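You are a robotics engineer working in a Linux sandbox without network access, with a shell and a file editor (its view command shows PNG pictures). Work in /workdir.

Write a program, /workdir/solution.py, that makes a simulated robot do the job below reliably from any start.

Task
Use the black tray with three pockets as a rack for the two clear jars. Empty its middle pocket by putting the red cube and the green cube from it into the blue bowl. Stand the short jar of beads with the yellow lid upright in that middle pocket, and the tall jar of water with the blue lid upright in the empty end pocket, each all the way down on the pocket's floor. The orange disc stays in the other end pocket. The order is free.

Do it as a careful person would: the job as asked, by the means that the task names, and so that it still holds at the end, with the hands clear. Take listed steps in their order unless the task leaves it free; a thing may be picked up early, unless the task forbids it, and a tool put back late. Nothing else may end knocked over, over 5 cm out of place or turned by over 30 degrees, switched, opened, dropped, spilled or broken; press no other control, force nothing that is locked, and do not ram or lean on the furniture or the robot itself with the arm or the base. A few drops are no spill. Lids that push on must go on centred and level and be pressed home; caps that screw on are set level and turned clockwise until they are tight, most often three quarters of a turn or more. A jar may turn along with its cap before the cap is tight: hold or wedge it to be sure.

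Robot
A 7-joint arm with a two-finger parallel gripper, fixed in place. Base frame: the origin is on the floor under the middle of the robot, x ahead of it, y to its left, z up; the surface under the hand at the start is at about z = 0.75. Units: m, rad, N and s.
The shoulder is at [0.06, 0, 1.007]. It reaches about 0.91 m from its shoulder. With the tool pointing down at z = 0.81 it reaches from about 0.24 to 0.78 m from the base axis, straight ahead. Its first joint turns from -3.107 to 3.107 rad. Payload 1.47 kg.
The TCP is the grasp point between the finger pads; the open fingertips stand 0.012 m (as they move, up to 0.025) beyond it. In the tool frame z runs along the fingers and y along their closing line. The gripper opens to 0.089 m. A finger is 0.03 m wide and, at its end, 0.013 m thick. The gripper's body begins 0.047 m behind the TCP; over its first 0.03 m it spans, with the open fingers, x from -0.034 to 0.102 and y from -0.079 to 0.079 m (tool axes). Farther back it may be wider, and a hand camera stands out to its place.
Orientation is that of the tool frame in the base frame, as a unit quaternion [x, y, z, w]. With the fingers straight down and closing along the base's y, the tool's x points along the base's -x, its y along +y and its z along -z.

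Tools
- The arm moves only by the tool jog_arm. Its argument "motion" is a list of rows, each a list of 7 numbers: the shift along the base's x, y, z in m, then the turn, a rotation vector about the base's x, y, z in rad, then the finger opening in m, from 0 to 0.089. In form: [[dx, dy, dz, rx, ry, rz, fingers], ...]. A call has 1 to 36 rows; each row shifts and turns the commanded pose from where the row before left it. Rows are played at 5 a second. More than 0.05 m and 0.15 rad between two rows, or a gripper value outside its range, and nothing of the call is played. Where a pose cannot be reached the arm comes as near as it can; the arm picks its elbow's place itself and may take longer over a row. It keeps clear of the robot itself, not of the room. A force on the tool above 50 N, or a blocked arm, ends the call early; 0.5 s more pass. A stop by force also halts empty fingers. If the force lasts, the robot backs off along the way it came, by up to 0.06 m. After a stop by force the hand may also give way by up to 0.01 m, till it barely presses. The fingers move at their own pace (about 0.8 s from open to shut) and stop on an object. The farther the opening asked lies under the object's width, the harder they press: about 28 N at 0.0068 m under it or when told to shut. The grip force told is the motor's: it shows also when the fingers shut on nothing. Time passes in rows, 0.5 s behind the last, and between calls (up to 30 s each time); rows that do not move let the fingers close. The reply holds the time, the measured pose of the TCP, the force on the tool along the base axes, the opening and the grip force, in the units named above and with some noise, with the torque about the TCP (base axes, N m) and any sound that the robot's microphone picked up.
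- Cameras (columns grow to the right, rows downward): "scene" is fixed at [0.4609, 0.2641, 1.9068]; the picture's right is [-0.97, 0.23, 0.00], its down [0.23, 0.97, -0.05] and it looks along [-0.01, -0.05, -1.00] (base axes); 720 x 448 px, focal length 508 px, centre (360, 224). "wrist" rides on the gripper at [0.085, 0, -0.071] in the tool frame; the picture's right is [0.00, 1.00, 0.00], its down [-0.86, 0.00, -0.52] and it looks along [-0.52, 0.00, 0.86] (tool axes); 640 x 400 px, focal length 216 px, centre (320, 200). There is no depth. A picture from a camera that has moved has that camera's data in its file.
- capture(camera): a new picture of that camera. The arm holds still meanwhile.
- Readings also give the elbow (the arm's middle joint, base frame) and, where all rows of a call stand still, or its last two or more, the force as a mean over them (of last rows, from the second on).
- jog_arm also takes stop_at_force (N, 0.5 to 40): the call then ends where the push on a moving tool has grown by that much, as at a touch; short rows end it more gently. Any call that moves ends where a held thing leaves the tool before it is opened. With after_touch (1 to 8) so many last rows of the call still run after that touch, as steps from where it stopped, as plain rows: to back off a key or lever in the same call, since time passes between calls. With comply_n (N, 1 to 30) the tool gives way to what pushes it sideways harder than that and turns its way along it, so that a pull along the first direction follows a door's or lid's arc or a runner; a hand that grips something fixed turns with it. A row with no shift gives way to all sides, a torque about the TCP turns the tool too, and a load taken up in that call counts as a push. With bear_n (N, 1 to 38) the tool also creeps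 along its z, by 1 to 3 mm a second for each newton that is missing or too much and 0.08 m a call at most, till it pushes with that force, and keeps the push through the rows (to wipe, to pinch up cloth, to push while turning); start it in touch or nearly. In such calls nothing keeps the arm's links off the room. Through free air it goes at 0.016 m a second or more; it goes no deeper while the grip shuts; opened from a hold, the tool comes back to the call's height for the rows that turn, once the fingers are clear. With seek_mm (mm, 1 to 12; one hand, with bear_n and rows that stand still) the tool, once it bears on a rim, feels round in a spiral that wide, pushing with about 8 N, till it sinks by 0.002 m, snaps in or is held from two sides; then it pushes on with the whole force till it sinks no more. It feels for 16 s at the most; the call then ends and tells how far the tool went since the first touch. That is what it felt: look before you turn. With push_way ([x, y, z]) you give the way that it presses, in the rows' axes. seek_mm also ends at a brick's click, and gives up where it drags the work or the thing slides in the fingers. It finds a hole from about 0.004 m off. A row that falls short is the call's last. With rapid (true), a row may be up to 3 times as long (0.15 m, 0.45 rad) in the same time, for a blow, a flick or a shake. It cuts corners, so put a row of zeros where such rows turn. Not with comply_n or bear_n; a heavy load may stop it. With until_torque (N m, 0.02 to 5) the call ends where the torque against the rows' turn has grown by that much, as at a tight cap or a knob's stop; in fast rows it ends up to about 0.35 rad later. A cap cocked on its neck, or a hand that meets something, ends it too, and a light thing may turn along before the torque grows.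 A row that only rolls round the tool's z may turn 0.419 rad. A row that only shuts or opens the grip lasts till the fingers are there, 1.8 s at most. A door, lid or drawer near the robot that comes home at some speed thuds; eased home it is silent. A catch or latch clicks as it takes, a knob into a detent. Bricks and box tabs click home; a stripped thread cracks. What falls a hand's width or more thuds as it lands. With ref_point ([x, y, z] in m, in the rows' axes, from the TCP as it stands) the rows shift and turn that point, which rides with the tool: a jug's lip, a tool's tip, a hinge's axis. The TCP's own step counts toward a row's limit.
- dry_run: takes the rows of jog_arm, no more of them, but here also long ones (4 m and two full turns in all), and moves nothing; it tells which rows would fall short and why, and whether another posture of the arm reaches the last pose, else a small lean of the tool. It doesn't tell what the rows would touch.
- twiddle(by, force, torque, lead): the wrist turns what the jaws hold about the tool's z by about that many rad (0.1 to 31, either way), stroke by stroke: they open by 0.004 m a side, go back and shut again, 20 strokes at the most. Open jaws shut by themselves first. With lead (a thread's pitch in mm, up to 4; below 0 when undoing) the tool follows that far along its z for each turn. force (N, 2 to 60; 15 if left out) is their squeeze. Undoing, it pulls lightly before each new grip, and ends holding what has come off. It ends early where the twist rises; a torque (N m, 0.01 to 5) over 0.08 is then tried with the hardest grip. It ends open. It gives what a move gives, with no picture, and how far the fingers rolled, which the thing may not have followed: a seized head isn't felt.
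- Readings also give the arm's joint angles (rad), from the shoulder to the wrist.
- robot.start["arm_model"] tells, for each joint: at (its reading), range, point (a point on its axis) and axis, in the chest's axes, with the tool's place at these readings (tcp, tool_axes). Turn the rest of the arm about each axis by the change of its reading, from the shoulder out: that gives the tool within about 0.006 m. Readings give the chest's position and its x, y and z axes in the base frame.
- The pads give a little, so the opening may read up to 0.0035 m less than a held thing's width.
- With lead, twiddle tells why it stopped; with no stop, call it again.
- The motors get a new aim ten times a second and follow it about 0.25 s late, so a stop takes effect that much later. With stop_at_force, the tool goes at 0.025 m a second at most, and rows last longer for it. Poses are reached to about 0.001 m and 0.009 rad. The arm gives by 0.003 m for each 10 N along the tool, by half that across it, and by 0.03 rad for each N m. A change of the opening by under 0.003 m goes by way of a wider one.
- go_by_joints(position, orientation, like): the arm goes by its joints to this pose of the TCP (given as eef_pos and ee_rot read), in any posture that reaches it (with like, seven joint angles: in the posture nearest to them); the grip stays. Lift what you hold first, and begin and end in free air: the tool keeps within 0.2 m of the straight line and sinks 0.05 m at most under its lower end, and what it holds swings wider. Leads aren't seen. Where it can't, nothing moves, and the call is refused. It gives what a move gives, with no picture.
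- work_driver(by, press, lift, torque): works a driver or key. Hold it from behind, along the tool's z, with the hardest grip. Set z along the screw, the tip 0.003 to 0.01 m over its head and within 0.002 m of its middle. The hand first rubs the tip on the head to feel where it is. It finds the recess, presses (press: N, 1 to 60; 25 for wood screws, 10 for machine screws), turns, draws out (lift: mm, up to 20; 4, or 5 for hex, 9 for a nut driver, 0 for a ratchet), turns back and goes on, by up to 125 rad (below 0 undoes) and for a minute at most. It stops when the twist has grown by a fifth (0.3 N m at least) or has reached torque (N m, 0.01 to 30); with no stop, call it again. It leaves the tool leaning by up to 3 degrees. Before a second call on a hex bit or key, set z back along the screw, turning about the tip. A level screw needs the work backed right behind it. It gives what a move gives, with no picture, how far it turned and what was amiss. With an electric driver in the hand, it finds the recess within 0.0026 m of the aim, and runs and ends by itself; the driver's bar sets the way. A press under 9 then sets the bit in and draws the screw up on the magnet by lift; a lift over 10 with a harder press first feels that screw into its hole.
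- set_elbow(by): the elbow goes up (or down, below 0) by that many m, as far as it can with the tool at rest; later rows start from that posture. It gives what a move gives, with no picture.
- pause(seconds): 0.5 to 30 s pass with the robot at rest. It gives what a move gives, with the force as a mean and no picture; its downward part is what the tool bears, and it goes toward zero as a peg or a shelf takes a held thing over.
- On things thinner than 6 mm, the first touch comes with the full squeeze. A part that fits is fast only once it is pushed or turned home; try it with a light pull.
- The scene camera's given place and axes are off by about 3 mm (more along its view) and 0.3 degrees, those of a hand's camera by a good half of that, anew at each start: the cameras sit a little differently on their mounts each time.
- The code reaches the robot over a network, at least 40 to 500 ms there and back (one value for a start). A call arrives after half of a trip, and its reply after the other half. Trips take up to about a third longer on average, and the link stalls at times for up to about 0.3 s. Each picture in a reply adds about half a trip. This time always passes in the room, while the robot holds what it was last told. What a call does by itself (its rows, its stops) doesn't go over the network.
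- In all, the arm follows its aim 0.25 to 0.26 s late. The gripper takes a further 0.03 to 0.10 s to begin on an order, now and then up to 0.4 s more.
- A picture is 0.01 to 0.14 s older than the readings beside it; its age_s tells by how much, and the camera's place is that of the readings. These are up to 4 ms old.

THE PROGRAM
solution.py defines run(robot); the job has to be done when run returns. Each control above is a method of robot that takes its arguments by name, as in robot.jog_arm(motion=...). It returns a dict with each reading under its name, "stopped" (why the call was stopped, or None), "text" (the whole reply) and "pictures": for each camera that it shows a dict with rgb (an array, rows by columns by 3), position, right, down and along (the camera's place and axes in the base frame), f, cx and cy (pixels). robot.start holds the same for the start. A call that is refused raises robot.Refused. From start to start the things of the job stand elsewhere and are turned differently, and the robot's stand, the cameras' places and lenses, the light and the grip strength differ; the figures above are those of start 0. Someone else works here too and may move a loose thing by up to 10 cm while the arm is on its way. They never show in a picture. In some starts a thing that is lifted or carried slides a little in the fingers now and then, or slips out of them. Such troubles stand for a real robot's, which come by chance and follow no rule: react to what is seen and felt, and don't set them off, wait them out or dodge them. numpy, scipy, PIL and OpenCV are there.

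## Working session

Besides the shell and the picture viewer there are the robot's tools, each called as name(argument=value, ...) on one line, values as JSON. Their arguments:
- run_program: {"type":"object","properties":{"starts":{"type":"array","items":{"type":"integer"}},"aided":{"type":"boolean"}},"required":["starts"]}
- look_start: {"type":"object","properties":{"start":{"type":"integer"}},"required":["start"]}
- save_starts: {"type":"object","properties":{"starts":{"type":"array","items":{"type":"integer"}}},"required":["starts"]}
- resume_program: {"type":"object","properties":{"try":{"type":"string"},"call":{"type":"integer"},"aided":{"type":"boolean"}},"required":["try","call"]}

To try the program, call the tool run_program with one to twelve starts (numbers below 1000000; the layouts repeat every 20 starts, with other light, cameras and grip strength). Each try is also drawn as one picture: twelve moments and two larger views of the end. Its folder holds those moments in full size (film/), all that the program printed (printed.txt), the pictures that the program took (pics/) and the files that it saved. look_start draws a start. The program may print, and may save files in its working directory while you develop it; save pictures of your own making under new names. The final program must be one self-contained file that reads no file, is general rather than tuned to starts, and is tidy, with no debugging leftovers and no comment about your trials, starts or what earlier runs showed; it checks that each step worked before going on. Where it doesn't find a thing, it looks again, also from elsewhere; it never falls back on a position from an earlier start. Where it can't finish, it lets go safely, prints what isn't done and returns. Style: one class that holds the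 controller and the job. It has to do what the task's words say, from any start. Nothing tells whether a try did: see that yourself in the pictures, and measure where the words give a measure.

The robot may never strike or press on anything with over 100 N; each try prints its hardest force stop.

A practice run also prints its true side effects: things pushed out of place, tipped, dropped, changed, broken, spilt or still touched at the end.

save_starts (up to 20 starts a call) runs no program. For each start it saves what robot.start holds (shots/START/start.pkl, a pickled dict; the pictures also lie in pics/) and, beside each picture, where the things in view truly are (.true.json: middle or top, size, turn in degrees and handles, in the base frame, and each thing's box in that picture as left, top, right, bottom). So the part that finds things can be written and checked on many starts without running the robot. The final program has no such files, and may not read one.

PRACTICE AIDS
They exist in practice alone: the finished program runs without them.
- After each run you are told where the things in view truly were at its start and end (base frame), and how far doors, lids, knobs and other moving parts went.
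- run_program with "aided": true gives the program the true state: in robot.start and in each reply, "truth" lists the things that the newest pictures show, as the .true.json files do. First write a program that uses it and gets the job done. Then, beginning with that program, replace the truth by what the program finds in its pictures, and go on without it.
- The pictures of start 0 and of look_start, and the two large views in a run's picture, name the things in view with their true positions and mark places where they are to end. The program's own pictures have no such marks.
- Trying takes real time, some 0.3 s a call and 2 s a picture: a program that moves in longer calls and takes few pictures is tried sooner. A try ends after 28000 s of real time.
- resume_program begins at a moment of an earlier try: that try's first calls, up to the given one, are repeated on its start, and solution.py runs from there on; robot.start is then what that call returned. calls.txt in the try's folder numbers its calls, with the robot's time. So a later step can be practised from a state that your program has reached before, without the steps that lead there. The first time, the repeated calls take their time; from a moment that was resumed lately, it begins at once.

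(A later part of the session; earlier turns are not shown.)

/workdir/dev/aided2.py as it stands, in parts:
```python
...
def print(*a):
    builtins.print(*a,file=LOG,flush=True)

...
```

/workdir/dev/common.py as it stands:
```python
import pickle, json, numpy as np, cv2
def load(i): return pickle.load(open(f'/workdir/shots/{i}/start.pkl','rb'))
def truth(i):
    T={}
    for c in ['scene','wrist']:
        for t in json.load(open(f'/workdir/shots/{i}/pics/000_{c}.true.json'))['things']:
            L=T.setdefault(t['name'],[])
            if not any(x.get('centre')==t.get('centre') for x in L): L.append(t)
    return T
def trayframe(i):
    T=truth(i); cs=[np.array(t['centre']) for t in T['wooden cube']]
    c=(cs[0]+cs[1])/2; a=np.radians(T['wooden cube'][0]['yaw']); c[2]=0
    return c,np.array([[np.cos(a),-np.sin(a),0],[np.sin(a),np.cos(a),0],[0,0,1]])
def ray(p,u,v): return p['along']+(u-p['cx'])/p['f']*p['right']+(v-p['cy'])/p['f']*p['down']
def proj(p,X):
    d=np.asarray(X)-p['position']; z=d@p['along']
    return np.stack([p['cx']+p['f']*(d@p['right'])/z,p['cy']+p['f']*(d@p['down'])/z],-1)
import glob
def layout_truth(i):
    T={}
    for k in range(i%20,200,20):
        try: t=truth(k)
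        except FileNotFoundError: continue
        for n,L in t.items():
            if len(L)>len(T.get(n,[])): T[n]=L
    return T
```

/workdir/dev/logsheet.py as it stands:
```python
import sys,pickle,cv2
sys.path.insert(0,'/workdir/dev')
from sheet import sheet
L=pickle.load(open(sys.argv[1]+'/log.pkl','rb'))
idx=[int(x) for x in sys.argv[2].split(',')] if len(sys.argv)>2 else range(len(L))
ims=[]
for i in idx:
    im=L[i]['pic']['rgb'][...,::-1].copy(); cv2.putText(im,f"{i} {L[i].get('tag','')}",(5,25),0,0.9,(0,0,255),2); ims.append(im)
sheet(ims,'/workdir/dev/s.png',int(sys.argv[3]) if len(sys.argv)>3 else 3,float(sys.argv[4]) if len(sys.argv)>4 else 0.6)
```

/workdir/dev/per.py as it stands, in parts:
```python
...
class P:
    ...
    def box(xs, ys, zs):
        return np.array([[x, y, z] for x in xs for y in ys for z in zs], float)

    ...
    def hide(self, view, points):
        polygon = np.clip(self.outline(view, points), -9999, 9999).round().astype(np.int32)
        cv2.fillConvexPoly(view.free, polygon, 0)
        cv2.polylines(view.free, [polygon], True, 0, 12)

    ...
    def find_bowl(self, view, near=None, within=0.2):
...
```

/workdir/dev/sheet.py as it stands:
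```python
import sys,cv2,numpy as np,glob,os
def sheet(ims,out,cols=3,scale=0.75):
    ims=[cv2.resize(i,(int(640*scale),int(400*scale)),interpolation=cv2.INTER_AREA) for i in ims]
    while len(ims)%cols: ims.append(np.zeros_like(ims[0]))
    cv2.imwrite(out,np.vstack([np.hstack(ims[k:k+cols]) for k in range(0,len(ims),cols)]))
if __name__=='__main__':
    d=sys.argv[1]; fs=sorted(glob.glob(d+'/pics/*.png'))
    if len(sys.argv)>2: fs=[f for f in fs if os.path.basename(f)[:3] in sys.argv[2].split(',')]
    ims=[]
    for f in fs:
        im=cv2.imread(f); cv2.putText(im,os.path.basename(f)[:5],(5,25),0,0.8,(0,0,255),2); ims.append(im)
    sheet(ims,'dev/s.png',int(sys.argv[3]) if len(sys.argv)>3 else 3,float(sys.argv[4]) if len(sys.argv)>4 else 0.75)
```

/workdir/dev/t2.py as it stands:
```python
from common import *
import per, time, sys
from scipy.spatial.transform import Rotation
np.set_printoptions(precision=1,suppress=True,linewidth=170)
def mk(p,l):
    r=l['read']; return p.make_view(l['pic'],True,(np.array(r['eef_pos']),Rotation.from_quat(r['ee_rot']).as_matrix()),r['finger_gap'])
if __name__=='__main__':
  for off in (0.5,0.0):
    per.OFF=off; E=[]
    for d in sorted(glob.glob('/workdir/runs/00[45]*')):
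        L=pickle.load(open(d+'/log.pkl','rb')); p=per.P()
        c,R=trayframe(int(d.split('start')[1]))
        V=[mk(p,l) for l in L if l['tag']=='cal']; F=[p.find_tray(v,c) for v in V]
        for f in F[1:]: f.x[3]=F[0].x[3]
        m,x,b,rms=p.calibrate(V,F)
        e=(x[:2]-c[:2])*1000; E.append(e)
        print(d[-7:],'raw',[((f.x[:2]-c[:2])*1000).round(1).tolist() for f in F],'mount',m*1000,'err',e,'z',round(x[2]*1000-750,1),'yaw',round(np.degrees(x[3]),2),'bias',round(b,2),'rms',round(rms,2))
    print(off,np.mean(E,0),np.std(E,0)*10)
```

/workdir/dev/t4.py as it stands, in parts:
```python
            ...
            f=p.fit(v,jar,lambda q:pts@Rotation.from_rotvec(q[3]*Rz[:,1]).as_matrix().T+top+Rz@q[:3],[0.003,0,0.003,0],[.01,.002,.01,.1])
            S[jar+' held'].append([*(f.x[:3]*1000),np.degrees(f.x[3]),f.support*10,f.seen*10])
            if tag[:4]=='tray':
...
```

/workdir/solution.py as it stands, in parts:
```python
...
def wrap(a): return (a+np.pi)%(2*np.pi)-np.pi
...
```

```bash
cd /workdir && python3 -c "
import pickle
L=pickle.load(open('runs/005_start3/log.pkl','rb'))
print([(i,l['tag']) for i,l in enumerate(L)])
" && python3 dev/logsheet.py runs/005_start3 1,4,5,6,7,8,9,10,18,19,20,21,22,23,24,25,26,27 3 0.7 && cat runs/005_start3/log.txt | cut -c1-200 | head -30
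```

```text
[(0, 'survey'), (1, 'cal'), (2, 'cal'), (3, 'cal'), (4, 'cube_hover'), (5, 'cube_pre'), (6, 'cube_up'), (7, 'bowl_hover'), (8, 'bowl_pre'), (9, 'bowl_after'), (10, 'cube_hover'), (11, 'cube_pre'), (12, 'cube_up'), (13, 'bowl_hover'), (14, 'bowl_pre'), (15, 'bowl_after'), (16, 'prejar'), (17, 'jar_hover'), (18, 'jar_pre'), (19, 'jar_at'), (20, 'jar_grip'), (21, 'jar_up'), (22, 'tray_hover'), (23, 'tray_pre'), (24, 'jar_down'), (25, 'jar_after'), (26, 'prejar'), (27, 'jar_hover'), (28, 'jar_pre'), (29, 'jar_at'), (30, 'jar_grip'), (31, 'jar_up'), (32, 'tray_hover'), (33, 'tray_pre'), (34, 'jar_down'), (35, 'jar_after'), (36, 'end')]
go  [0.234 0.426 1.084] err [ 0.4 -0.2 -0.4] rot 0.002 None [1.1, -0.06, 0.08, 1.77, 0.0, 1.43, -0.98] 2.6 [0.9, -0.2, 0.4] 0.0889 0.0 []
go  [0.234 0.426 1.084] err [ 0.5 -0.2 -0.5] rot 0.0024 None [1.05, -0.06, 0.12, 1.77, 0.01, 1.43, -0.01] 5.3 [-0.6, 0.2, -0.1] 0.0889 0.0 []
go cal [0.526 0.173 0.96 ] err [ 1.3 -0.5  0.2] rot 0.0039 None [0.84, -0.17, -0.53, 2.39, 0.32, 0.47, -0.74] 8.9 [0.7, 0.4, 0.6] 0.0889 0.0 []
go cal [0.54  0.224 0.949] err [-0.2  0.1 -0. ] rot 0.0016 None [0.92, 0.21, -0.6, 1.89, 0.36, 1.06, -1.53] 11.5 [-0.3, -0.3, 0.3] 0.0889 0.2 []
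go cal [0.577 0.187 0.949] err [-0.2 -0.4 -0.1] rot 0.0069 None [1.16, 0.23, -0.84, 1.96, 0.11, 0.85, 0.41] 15.8 [0.1, 0.8, -0.4] 0.0889 0.0 []
elbow [1.164, 0.229, -0.838, 1.955, 0.11, 0.853, 0.405] 16.9 [0.5769, 0.1873, 0.9487] None
go  [0.544 0.191 0.95 ] err [0.9 0.  1. ] rot 0.0064 None [0.98, 0.23, -0.67, 1.86, 0.16, 1.11, -0.53] 19.3 [-0.4, 0.2, -0.2] 0.0363 0.0 []
go down [0.544 0.191 0.893] err [ 1.5 -0.3  1.4] rot 0.0021 None [1.0, 0.31, -0.69, 1.94, 0.24, 0.97, -0.58] 20.4 [0.9, 0.1, 0.8] 0.0363 0.1 []
go  [0.529 0.176 0.82 ] err [ 0.5 -0.9  0.2] rot 0.0021 None [0.96, 0.38, -0.62, 2.09, 0.31, 0.76, -0.65] 21.8 [-0.3, -0.3, 0.0] 0.0363 0.0 []
go  [0.529 0.176 0.785] err [ 1.3 -0.1 -0.1] rot 0.0021 None [0.91, 0.45, -0.57, 2.1, 0.38, 0.69, -0.69] 24.0 [-0.9, 0.3, -0.9] 0.0363 0.1 []
grip 0 0.0248 28.0 25.3
go  [0.529 0.176 0.9  ] err [ 0.  -1.2  0.2] rot 0.0021 None [1.01, 0.22, -0.7, 2.02, 0.17, 0.95, -0.55] 26.7 [-0.3, -0.1, -1.1] 0.0248 27.7 []
go up [0.529 0.176 0.92 ] err [ 0.7 -0.7 -0.7] rot 0.0021 None [1.02, 0.2, -0.7, 2.0, 0.15, 1.0, -0.53] 27.7 [0.2, -0.1, 0.3] 0.0248 28.1 []
go  [0.662 0.464 0.92 ] err [-0.3  0.6  0.2] rot 0.0028 None [1.01, 0.77, -0.48, 1.38, 0.57, 0.53, -0.32] 30.6 [0.2, -1.3, 0.5] 0.0248 28.3 []
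go  [0.716 0.506 0.85 ] err [0.2 0.2 0.9] rot 0.0032 None [0.85, 1.17, -0.43, 0.84, 0.55, 0.64, -0.22] 32.2 [0.0, 0.2, 0.6] 0.0248 26.9 []
go  [0.716 0.506 0.8  ] err [ 0.2 -0.5  0.8] rot 0.0008 None [0.84, 1.25, -0.4, 0.82, 0.55, 0.57, -0.23] 35.2 [0.1, -0.2, 0.0] 0.0248 27.8 []
grip 0.034 0.034 0.1 36.2
go  [0.716 0.506 0.85 ] err [-0.9 -0.4  0. ] rot 0.0032 None [0.85, 1.16, -0.41, 0.85, 0.53, 0.63, -0.22] 37.2 [0.5, 1.3, 0.3] 0.034 0.1 []
go  [0.669 0.469 0.93 ] err [ 0.4 -0.9  0.3] rot 0.0049 None [0.99, 0.78, -0.48, 1.32, 0.56, 0.57, -0.31] 38.7 [0.2, 0.3, 0.0] 0.0887 0.1 []
elbow [0.909, 0.756, -0.353, 1.33, 0.407, 0.541, -0.232] 40.0 [0.6689, 0.4688, 0.9309] None
go up [0.669 0.469 0.95 ] err [ 0.6 -0.1  0.8] rot 0.0026 None [0.91, 0.74, -0.36, 1.3, 0.39, 0.6, -0.21] 41.3 [-0.1, 0.4, 0.5] 0.036 0.2 []
go  [0.544 0.191 0.95 ] err [-0.3 -0.8  0.7] rot 0.0032 None [0.8, 0.2, -0.45, 1.87, 0.1, 1.1, -0.48] 43.9 [-0.4, 0.3, 0.4] 0.036 0.1 []
go down [0.544 0.191 0.893] err [ 1.1 -0.4  1.6] rot 0.0038 None [0.82, 0.28, -0.48, 1.95, 0.15, 0.96, -0.52] 45.0 [0.5, -0.7, 0.1] 0.036 0.0 []
go  [0.56  0.207 0.82 ] err [ 0.7 -0.6  0.7] rot 0.0038 None [0.77, 0.46, -0.42, 1.92, 0.25, 0.81, -0.56] 46.4 [-0.2, -0.3, 0.2] 0.036 0.1 []
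go  [0.56  0.207 0.785] err [ 0.3 -1.   0.5] rot 0.0038 None [0.75, 0.52, -0.39, 1.94, 0.28, 0.74, -0.58] 48.6 [0.1, -0.3, -1.3] 0.036 0.1 []
grip 0 0.0249 27.9 49.9
go  [0.56  0.207 0.9  ] err [-0.1  0.   0.5] rot 0.0038 None [0.81, 0.33, -0.47, 1.85, 0.18, 1.0, -0.51] 51.3 [-0.6, -0.2, -0.5] 0.0249 27.9 []
go up [0.56  0.207 0.92 ] err [ 0.3 -1.5  0.1] rot 0.006 None [0.81, 0.31, -0.47, 1.82, 0.16, 1.05, -0.5] 52.3 [0.9, 0.8, -0.4] 0.0249 28.0 []
go  [0.662 0.464 0.92 ] err [-0.4  0.   0.8] rot 0.0014 None [0.91, 0.73, -0.33, 1.39, 0.39, 0.5, -0.22] 55.1 [0.8, 0.9, -0.2] 0.0249 27.8 []
go  [0.695 0.49  0.85 ] err [ 0.3 -0.5  0.6] rot 0.005 None [0.83, 1.0, -0.28, 1.12, 0.4, 0.49, -0.21] 56.7 [-0.2, 0.9, -0.8] 0.0249 28.2 []
```

View /workdir/dev/s.png

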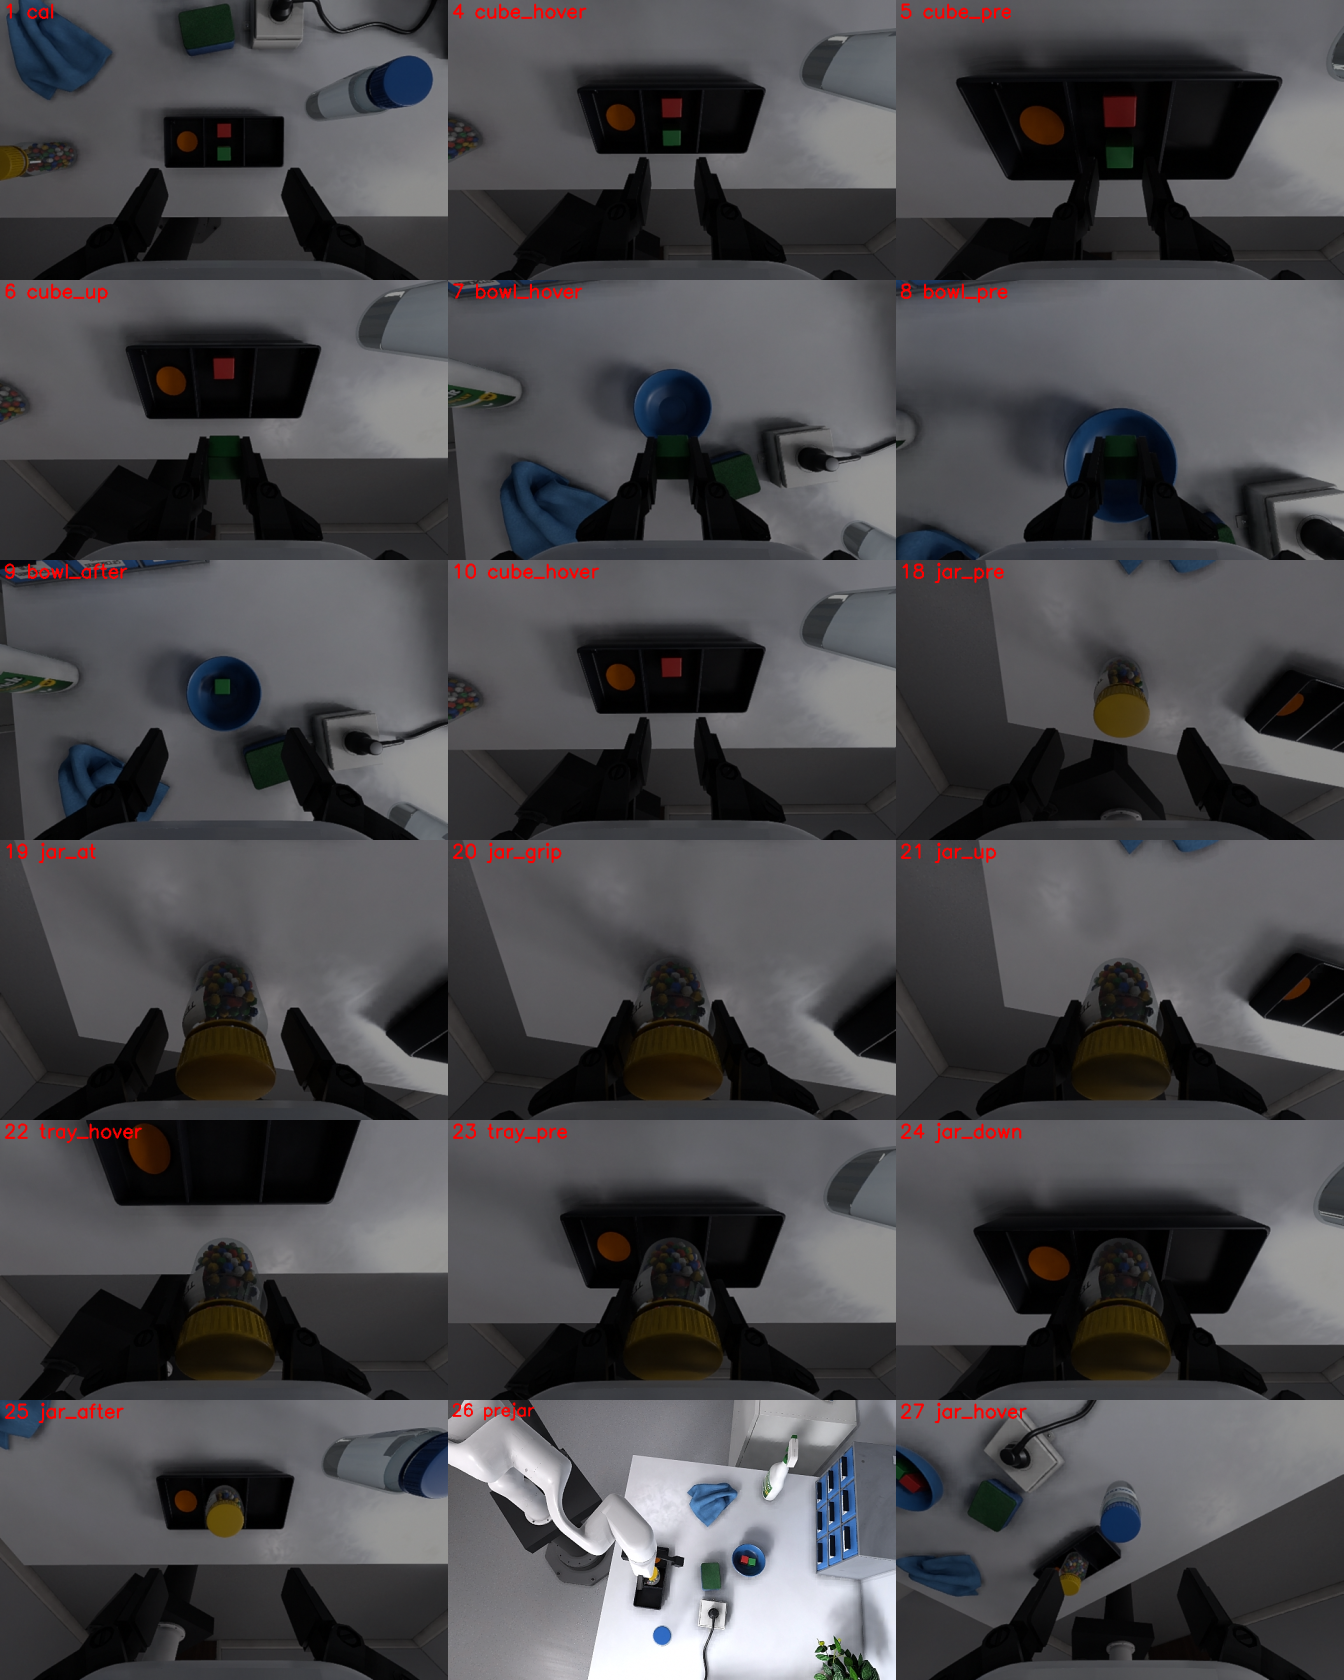

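View /workdir/start0/pics/000_scene.png

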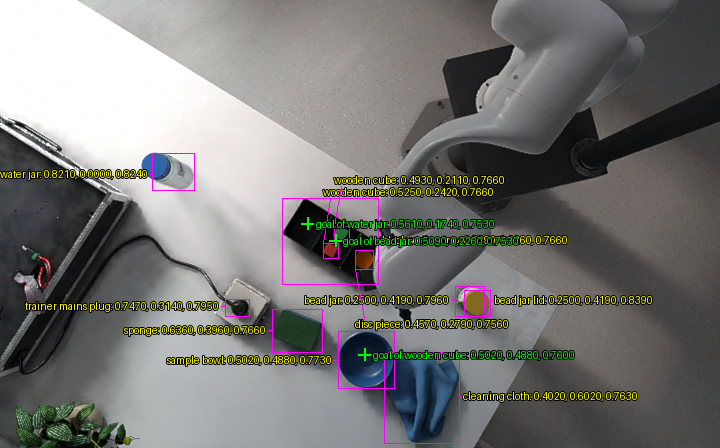

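```bash
cd /workdir/dev && cat t3.py && sed -i "s/            S\[jar+' held'\].append/            if f: S[jar+' held'].append/" t4.py && python3 t4.py 2>&1 | tail -70 | cut -c1-220
```

```text
from t2 import *
def exact(i):
    c,R=trayframe(i%20); q=R.T@c; q=np.round(q/0.005)*0.005
    return (R@q if np.linalg.norm(R@q-c)<0.001 else c),R
if __name__=='__main__':
  for dm in (1,):
    per.DM=dm; E=[]; TE={g:[] for g in (1,1.3)}
    for d in sorted(glob.glob('/workdir/runs/00[45]*')):
        L=pickle.load(open(d+'/log.pkl','rb')); p=per.P()
        c,R=exact(int(d.split('start')[1])); dc=c-0.074*R[:,0]
        V=[mk(p,l) for l in L[1:5]]; F=[p.find_coloured(v,'disc',0.7535,dc)[0] for v in V]
        m,x,b,rms=p.calibrate(V,F)
        e=R[:2,:2].T@(x[:2]-dc[:2])*1000; E.append(e)
        print(d[-7:],'mount',m*1000,'err',e,'z',round(x[2]*1000-753.5,1),'bias',round(b,2),'rms',round(rms,2))
        if dm:
          p.mount=m
          for g in TE:
            per.GAM=g
            for k in (1,4,5):
                f=p.find_tray(mk(p,L[k]),c,0.05); TE[g].append([*(R[:2,:2].T@(f.x[:2]-c[:2])*1000),f.support*10])
    print(dm,np.mean(E,0),np.std(E,0))
  for g in TE:
    A=np.array(TE[g]).reshape(-1,3,3); print(g,'mean',A.mean(0).ravel(),'std',A.std(0).ravel(),'max',np.abs(A).max(0).ravel())
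BAD _start1 18 bead jarjar_pre [3.9 1.5] 0.9395626242544731 0.725
BAD _start1 19 bead jarjar_at [3.8 1.8] 0.955836540223566 0.8481012658227848
BAD _start2 7 bowl_hover [-41.  212.1] 0.1822382 0
BAD _start2 8 bowl_pre [-42.4 210.7] 0.2459248 0
BAD _start4 19 bead jarjar_at [16.3  0.1] 0.5415804975872658 0.265625
BAD _start4 25 bead jarjar_after [-28.7   7.7] 0.5664776307498425 0.45
BAD start12 5 tray cube_pre [ 0.4 18.7] 0.50630504 0.65
BAD start12 19 bead jarjar_at [17.5 -6.1] 0.38692342140618 0.28378378378378377
BAD start12 25 bead jarjar_after [ 4.2 -0.8] 0.9361783929257977 0.9583333333333334
BAD _start3 19 bead jarjar_at [20.9 -6.1] 0.341532525471755 0.37333333333333335
BAD _start3 28 water jarjar_pre [ 3.6 -0.6] 0.9638384194743341 0.9833333333333333
BAD _start3 29 water jarjar_at [17.3 -0.3] 0.6625346010350223 0.5769230769230769
BAD _start6 17 bead jarjar_hover [3.8 0.1] 0.9272097053726169 0.9833333333333333
BAD _start6 19 bead jarjar_at [5.1 0.8] 0.8188306538822002 0.8133333333333334
BAD _start6 25 bead jarjar_after [ 3.7 -0.7] 0.9474731396736967 1.0
BAD _start8 25 bead jarjar_after [ 3.9 -1.3] 0.9456317960254969 0.975
BAD _start9 17 bead jarjar_hover [ 4.3 -1.4] 0.9423558897243107 0.9916666666666667
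BAD _start9 18 bead jarjar_pre [ 4.1 -1.5] 0.9533118238754982 0.8416666666666667
BAD _start9 29 water jarjar_at [13.7  0.3] 0.7415110356536503 0.2631578947368421
cube cal               22 mean [ 0.4  0.   7.8 10.   8.6  0.2] sd [0.9 0.6 0.8 0.  1.4 0.3] min [-1.3 -1.   6.6 10.   7.2 -0.3]
tray cal               11 mean [-0.4  0.5  7.8  9.8  9.4] sd [0.7 0.4 0.2 0.4 0.1] min [-1.6 -0.1  7.5  8.8  9.2]
cube cube_hover        33 mean [ 0.3 -0.5  8.2 10.   6.3  0.1] sd [0.8 0.4 0.5 0.  0.3 0.4] min [-1.2 -1.4  7.  10.   5.9 -0.8]
tray cube_hover        22 mean [-0.2  0.3  6.8 10.   4.8] sd [0.7 0.8 0.3 0.  0. ] min [-1.2 -2.   6.2  9.8  4.8]
cube cube_pre          33 mean [ 0.4 -0.7  7.7 10.   5.5  0.2] sd [0.8 0.6 1.1 0.  0.5 0.3] min [-1.2 -2.   5.8 10.   4.5 -0.3]
tray cube_pre          22 mean [-0.3  1.1  5.6  9.8  3.8] sd [0.6 3.9 0.5 0.7 0.7] min [-1.2 -0.7  4.9  6.5  2.9]
bowl_hover             22 mean [-2.  10.   8.5  0.   7.5] sd [ 8.6 44.1  1.8  0.   1.4] min [-41.   -2.8   1.8   0.    4. ]
bowl_pre               22 mean [-2.4 10.6  7.4  0.   5.8] sd [ 8.9 43.7  2.   0.   0.8] min [-42.4  -2.8   2.5   0.    3.7]
cube bowl_after        32 mean [ 0.4  0.   9.  10.   8.1  0.3] sd [1.1 1.5 0.4 0.  1.7 0.7] min [-2.3 -4.1  8.2  9.8  4.5 -0.6]
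bowl_after             22 mean [-0.2  0.5  9.2  0.  10. ] sd [1.3 0.9 0.3 0.  0. ] min [-2.8 -1.4  8.3  0.  10. ]
bead jarjar_hover      11 mean [ 2.  -0.2  9.5  9.6 10.   4.5] sd [1.2 0.7 0.1 0.6 0.  2.6] min [ 0.1 -1.4  9.3  8.  10.   1. ]
bead jarjar_pre        11 mean [ 2.4 -0.3  9.5  8.8 10.   3.1] sd [1.1 0.8 0.1 0.8 0.  1.4] min [ 0.5 -1.7  9.4  7.2 10.   0.7]
bead jarjar_at         11 mean [ 6.8 -1.   7.9  7.1  6.5 -1.7] sd [7.2 2.5 2.3 2.6 0.5 2.7] min [ 0.8 -6.1  3.4  2.7  5.3 -8.9]
bead jar held          54 mean [ 1.5 -0.3 -2.3  2.6  9.6  2.2] sd [4.4 1.1 4.6 2.2 0.8 0.4] min [ -9.   -4.8 -14.2  -1.7   6.    1.3]
bead jartray_hover     11 mean [ 0.   0.6  0.  10.   4.8] sd [0.7 0.4 0.  0.  0.1] min [-0.8 -0.3  0.  10.   4.6]
bead jartray_pre       11 mean [-0.1  0.3  0.  10.   3.4] sd [0.6 0.5 0.  0.  0.1] min [-1.1 -1.   0.  10.   3.3]
bead jarjar_after      11 mean [-0.3  0.4  9.1  9.2 10.   3.5] sd [9.1 2.4 1.1 1.5 0.  8. ] min [-28.7  -1.8   5.7   4.5  10.  -21.5]
water jarjar_hover     11 mean [ 1.   0.   9.7  9.9 10.   1.4] sd [0.7 0.7 0.1 0.2 0.  1.7] min [-0.6 -1.   9.6  9.3 10.  -0.7]
water jarjar_pre       11 mean [ 1.7  0.1  9.7  9.9 10.   1.5] sd [0.9 0.6 0.1 0.1 0.  1.3] min [-0.2 -0.7  9.6  9.6 10.  -0.3]
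water jarjar_at        11 mean [ 4.5  0.2  9.2  8.6  5.8 -2.3] sd [5.3 0.7 1.1 2.2 0.9 3.9] min [ -0.1  -1.1   6.6   2.6   4.3 -11.6]
water jar held         53 mean [ 2.1 -0.2 -0.6  1.1  9.4  2.2] sd [3.8 1.  6.3 6.1 1.3 0.5] min [ -1.1  -4.8 -12.2 -41.5   3.2   1.4]
water jartray_hover    11 mean [-0.4  0.6  0.   9.9  7.2] sd [0.7 0.4 0.  0.2 1.7] min [-1.5 -0.3  0.   9.2  5.7]
water jartray_pre      11 mean [0.2 0.5 0.  8.1 3.8] sd [1.  0.5 0.  1.  0.6] min [-1.2 -0.1  0.   7.   3.2]
water jarjar_after     11 mean [ 1.2 -0.   9.6  9.9 10.   3.6] sd [0.8 0.8 0.1 0.2 0.  3.7] min [-0.5 -1.8  9.4  9.3 10.  -1. ]
```

```bash
cd /workdir/dev && python3 -c "
from common import *
np.set_printoptions(precision=3,suppress=True,linewidth=200)
s=load(0)
print(s['arm_model'])
print([k for k in s])
for i in range(20):
    T=layout_truth(i); c,R=trayframe(i); s=load(i)
    d=None
    for n in T:
        if 'disc' in n: d=np.array(T[n][0]['centre'])
    u=R[:,0]
    if d is not None and (d-c)@u>0: u=-u
    v=np.array([-u[1],u[0],0])
    f=lambda n:(np.array([(np.array(T[n][0]['centre'])-c)@u,(np.array(T[n][0]['centre'])-c)@v]) if n in T else None)
    sh=np.array([.06,0,0]); pol=lambda p:(round(np.hypot(p[0]-.06,p[1]),2),round(np.degrees(np.arctan2(p[1],p[0]-.06))))
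    print(i,'tray',pol(c),'vyaw',round(np.degrees(np.arctan2(v[1],v[0]))),'bead',f('bead jar'),pol(T['bead jar'][0]['centre']),'water',f('water jar'),pol(T['water jar'][0]['centre']),'bowl',f('sample bowl'),pol(T['sample bowl'][0]['centre']),'tcp',pol(s['eef_pos']),round(s['eef_pos'][2],2),round(s['joint angles'][6],1))
"
```

```text
{'at': [0.70825, -0.04171, 0.00262, 1.90642, 0.0, 1.27688, -2.43107], 'range': [[-3.05433, 3.05433], [-2.02458, 2.05949], [-3.05433, 3.05433], [-0.05236, 3.15905], [-3.05433, 3.05433], [-1.65806, 3.10669], [-3.05433, 3.05433]], 'point': [[0.06, 0.0, 0.0], [0.06, 0.0, 0.0], [0.0507, -0.0079, 0.2927], [0.0905, 0.0263, 0.2949], [0.3559, 0.2549, 0.2699], [0.3559, 0.2549, 0.2699], [0.4135, 0.3044, 0.1729]], 'axis': [[0.0, 0.0, 1.0], [-0.6506, 0.7594, 0.0], [-0.0317, -0.0271, 0.9991], [-0.6526, 0.7577, -0.0001], [0.7252, 0.6246, -0.2897], [-0.6526, 0.7577, -0.0001], [0.0001, 0.0, -1.0]], 'slides': [False, False, False, False, False, False, False], 'tcp': [0.4135, 0.3044, 0.0231], 'tool_axes': [[-1.0, -0.0004, -0.0001], [-0.0004, 1.0, 0.0], [0.0001, 0.0, -1.0]]}
['stopped', 'text', 'time_s', 'eef_pos', 'ee_rot', 'contact_force', 'moment', 'finger_gap', 'grip_force', 'joint angles', 'elbow', 'chest position', 'chest axes', 'pictures', 'arm_model']
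0 tray (np.float64(0.5), 27) vyaw 45 bead [-0.319 -0.047] (np.float64(0.46), 66) water [0.381 0.06 ] (np.float64(0.76), 0) bowl [-0.19  0.18] (np.float64(0.66), 48) tcp (np.float64(0.47), 41) 1.03 -2.4
1 tray (np.float64(0.44), 57) vyaw 45 bead [-0.177 -0.07 ] (np.float64(0.45), 82) water [0.419 0.034] (np.float64(0.57), 10) bowl [-0.1    0.348] (np.float64(0.8), 59) tcp (np.float64(0.41), 27) 1.04 -2.5
2 tray (np.float64(0.51), -67) vyaw -45 bead [-0.379 -0.046] (np.float64(0.47), -22) water [0.317 0.021] (np.float64(0.71), -91) bowl [-0.112  0.38 ] (np.float64(0.86), -50) tcp (np.float64(0.4), -39) 1.12 2.5
3 tray (np.float64(0.52), 22) vyaw 45 bead [-0.333 -0.027] (np.float64(0.47), 61) water [0.193 0.069] (np.float64(0.68), 9) bowl [-0.102  0.336] (np.float64(0.82), 38) tcp (np.float64(0.46), 68) 1.08 -2.0
4 tray (np.float64(0.55), 28) vyaw 45 bead [-0.446 -0.035] (np.float64(0.57), 75) water [0.419 0.057] (np.float64(0.82), 0) bowl [-0.256  0.326] (np.float64(0.86), 52) tcp (np.float64(0.34), 27) 1.13 -2.4
5 tray (np.float64(0.49), 32) vyaw 45 bead [-0.239 -0.091] (np.float64(0.41), 64) water [ 0.387 -0.1  ] (np.float64(0.62), -8) bowl [-0.209  0.277] (np.float64(0.76), 53) tcp (np.float64(0.44), 42) 1.11 -2.4
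6 tray (np.float64(0.48), 19) vyaw 45 bead [-0.115 -0.107] (np.float64(0.33), 29) water [ 0.428 -0.089] (np.float64(0.72), -17) bowl [-0.064  0.352] (np.float64(0.79), 35) tcp (np.float64(0.47), -8) 1.04 2.4
7 tray (np.float64(0.46), 25) vyaw 45 bead [-0.353 -0.068] (np.float64(0.41), 74) water [ 0.429 -0.028] (np.float64(0.71), -11) bowl [-0.198  0.312] (np.float64(0.74), 48) tcp (np.float64(0.41), 38) 1.12 -2.5
8 tray (np.float64(0.57), 24) vyaw 45 bead [-0.279 -0.083] (np.float64(0.45), 54) water [0.301 0.115] (np.float64(0.82), 7) bowl [-0.25   0.199] (np.float64(0.73), 48) tcp (np.float64(0.49), 48) 1.06 -2.3
9 tray (np.float64(0.48), 19) vyaw 45 bead [-0.06   0.102] (np.float64(0.55), 29) water [0.22  0.116] (np.float64(0.69), 7) bowl [-0.22  0.14] (np.float64(0.57), 46) tcp (np.float64(0.39), -28) 1.07 2.6
10 tray (np.float64(0.49), 32) vyaw 45 bead [-0.453 -0.03 ] (np.float64(0.57), 83) water [ 0.27  -0.081] (np.float64(0.55), 1) bowl [-0.354  0.182] (np.float64(0.7), 65) tcp (np.float64(0.45), 36) 1.09 -2.5
11 tray (np.float64(0.44), 31) vyaw 45 bead [-0.31  0.02] (np.float64(0.49), 69) water [ 0.265 -0.047] (np.float64(0.53), 1) bowl [-0.269  0.295] (np.float64(0.74), 58) tcp (np.float64(0.49), 47) 1.05 -2.3
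12 tray (np.float64(0.34), 26) vyaw 0 bead [-0.318 -0.113] (np.float64(0.51), 67) water [0.173 0.059] (np.float64(0.37), -4) bowl [-0.089  0.4  ] (np.float64(0.75), 19) tcp (np.float64(0.41), 72) 1.04 -1.9
13 tray (np.float64(0.55), 28) vyaw 45 bead [-0.32 -0.04] (np.float64(0.51), 63) water [ 0.202 -0.074] (np.float64(0.58), 7) bowl [-0.208  0.251] (np.float64(0.78), 49) tcp (np.float64(0.38), 62) 1.11 -2.1
14 tray (np.float64(0.46), 25) vyaw 45 bead [-0.24  -0.062] (np.float64(0.38), 58) water [ 0.197 -0.109] (np.float64(0.48), -3) bowl [-0.194  0.221] (np.float64(0.65), 48) tcp (np.float64(0.37), 5) 1.03 -2.5
15 tray (np.float64(0.48), 19) vyaw 45 bead [-0.094 -0.109] (np.float64(0.34), 25) water [ 0.176 -0.13 ] (np.float64(0.49), -7) bowl [-0.121  0.341] (np.float64(0.77), 39) tcp (np.float64(0.35), 28) 1.03 -2.4
16 tray (np.float64(0.5), 27) vyaw 45 bead [-0.377 -0.095] (np.float64(0.44), 75) water [0.301 0.023] (np.float64(0.68), 3) bowl [-0.256  0.322] (np.float64(0.81), 52) tcp (np.float64(0.49), 50) 1.1 -2.3
17 tray (np.float64(0.5), 27) vyaw 45 bead [-0.405 -0.106] (np.float64(0.45), 79) water [ 0.426 -0.046] (np.float64(0.73), -8) bowl [-0.325  0.183] (np.float64(0.68), 59) tcp (np.float64(0.35), 29) 1.04 -2.4
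18 tray (np.float64(0.44), 31) vyaw 45 bead [-0.341 -0.009] (np.float64(0.48), 74) water [0.246 0.033] (np.float64(0.58), 8) bowl [-0.266  0.172] (np.float64(0.62), 60) tcp (np.float64(0.46), 66) 1.06 -2.0
19 tray (np.float64(0.46), 25) vyaw 45 bead [-0.153 -0.102] (np.float64(0.33), 44) water [0.294 0.008] (np.float64(0.63), -1) bowl [-0.218  0.159] (np.float64(0.59), 51) tcp (np.float64(0.48), 41) 1.03 -2.4
```

```bash
cd /workdir
ls runs/005_start3 runs/005_start3/film | head -40; cat runs/004_start2/log.txt 2>/dev/null | head -5; python3 - <<'EOF'
import pickle,cv2,numpy as np
L=pickle.load(open('/workdir/runs/004_start2/log.pkl','rb'))
ims=[L[i]['pic']['rgb'][...,::-1] for i in (7,8)]
M=pickle.load(open('/workdir/runs/005_start3/log.pkl','rb'))
a=M[26]['pic']['rgb'][...,::-1][130:330,230:430]; b=M[36]['pic']['rgb'][...,::-1][130:330,230:430]
top=np.hstack(ims); bot=np.hstack([cv2.resize(x,(640,640),interpolation=cv2.INTER_CUBIC) for x in (a,b)])
cv2.imwrite('/workdir/dev/s.png',np.vstack([top,bot]))
for i in (7,8): print(L[i]['read']['eef_pos'],L[i]['read']['joint angles'],L[i]['T']['sample bowl'][0]['centre'])
EOF
```

```text
runs/005_start3:
calls.txt
film
film.png
log.pkl
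log.txt
pics
printed.txt
solution.py

runs/005_start3/film:
00_0s.png
01_5s.png
02_17s.png
03_31s.png
04_41s.png
05_52s.png
06_69s.png
07_83s.png
08_93s.png
09_104s.png
10_116s.png
11_120s.png
[0.5712, -0.6168, 0.9209] [-0.597, 0.892, -0.262, 1.234, 1.803, 0.005, -1.576] [0.61, -0.663, 0.773]
[0.6158, -0.6476, 0.8408] [-0.606, 1.288, -0.351, 0.845, 1.517, 0.024, -1.147] [0.61, -0.663, 0.773]
```

View /workdir/dev/s.png

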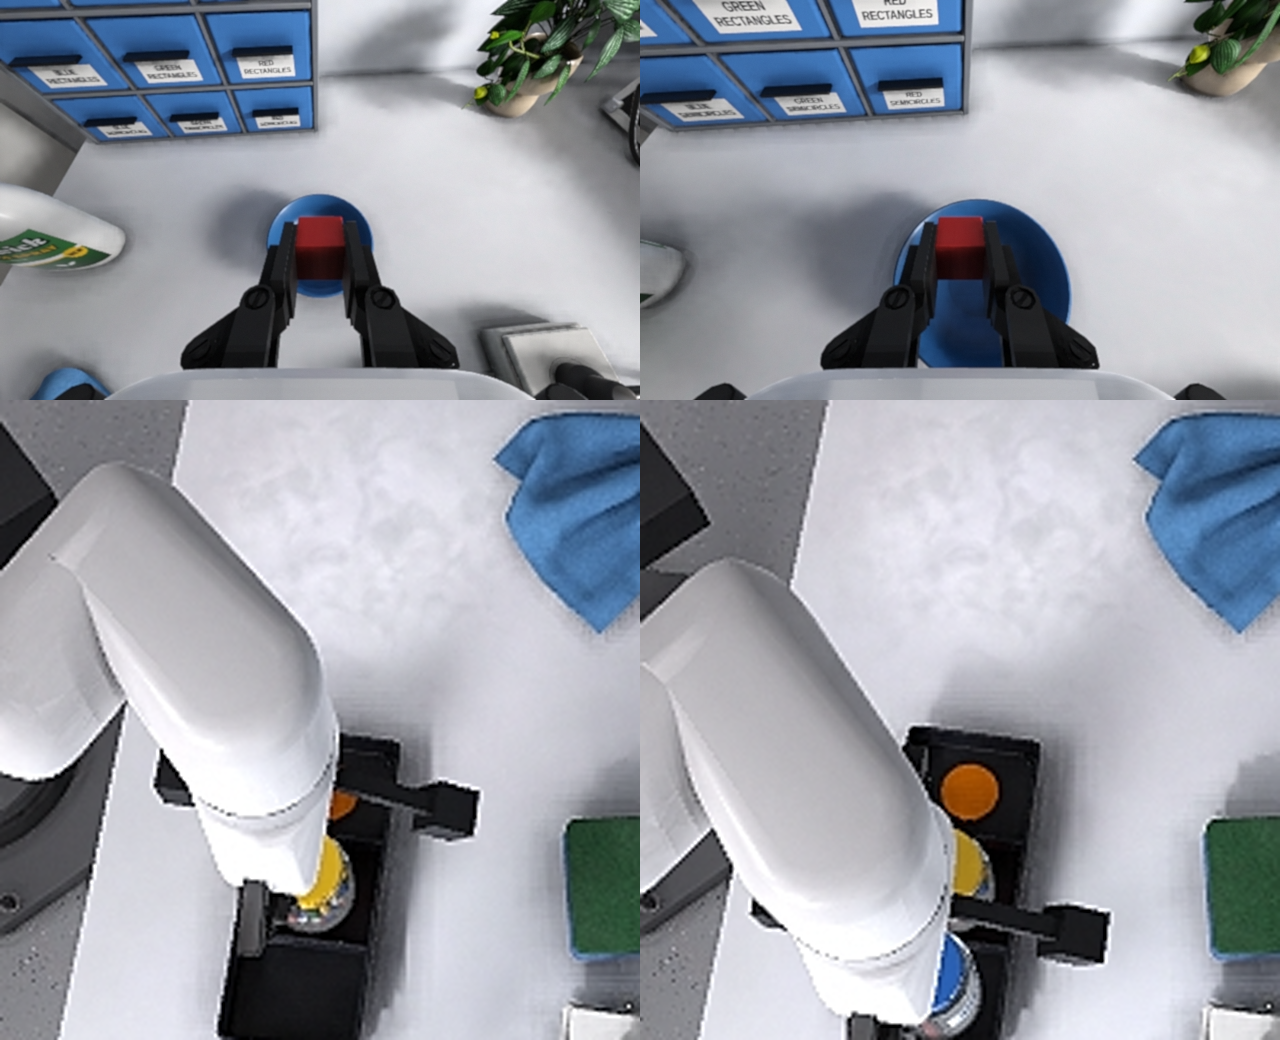

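```bash
cd /workdir/dev && cat t2.py | head -12 && python3 - <<'EOF'
from t3 import *
L=pickle.load(open('/workdir/runs/004_start2/log.pkl','rb')); p=per.P(); out=[]
for i in (7,8):
    l=L[i]; v=mk(p,l); Rt=Rotation.from_quat(l['read']['ee_rot']).as_matrix(); tcp=np.array(l['read']['eef_pos'])
    p.hide(v,p.box(*[(-.015,.015)]*2,(0,.035))@Rt.T+tcp)
    x=np.array(l['T']['sample bowl'][0]['centre']); f=p.find_bowl(v,x,.12)
    k=np.unravel_index(np.linalg.norm(f.grid[...,:2]-x[:2],axis=-1).argmin(),f.map.shape); print(f.map[k[0]-2:k[0]+3,k[1]-2:k[1]+3].max(),f.score)
    im=l['pic']['rgb'][...,::-1].copy(); im[v.free==0]//=2; im[v.free==0,1]+=80
    out.append(np.hstack([im,cv2.cvtColor((v.maps['bowl']*255).astype(np.uint8),cv2.COLOR_GRAY2BGR)]))
cv2.imwrite('s.png',np.vstack(out))
EOF
```

```text
from common import *
import per, time, sys
from scipy.spatial.transform import Rotation
np.set_printoptions(precision=1,suppress=True,linewidth=170)
def mk(p,l):
    r=l['read']; return p.make_view(l['pic'],True,(np.array(r['eef_pos']),Rotation.from_quat(r['ee_rot']).as_matrix()),r['finger_gap'])
if __name__=='__main__':
  for off in (0.5,0.0):
    per.OFF=off; E=[]
    for d in sorted(glob.glob('/workdir/runs/00[45]*')):
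        L=pickle.load(open(d+'/log.pkl','rb')); p=per.P()
        c,R=trayframe(int(d.split('start')[1]))
0.0 0.20210697
0.047123645 0.26027054
```

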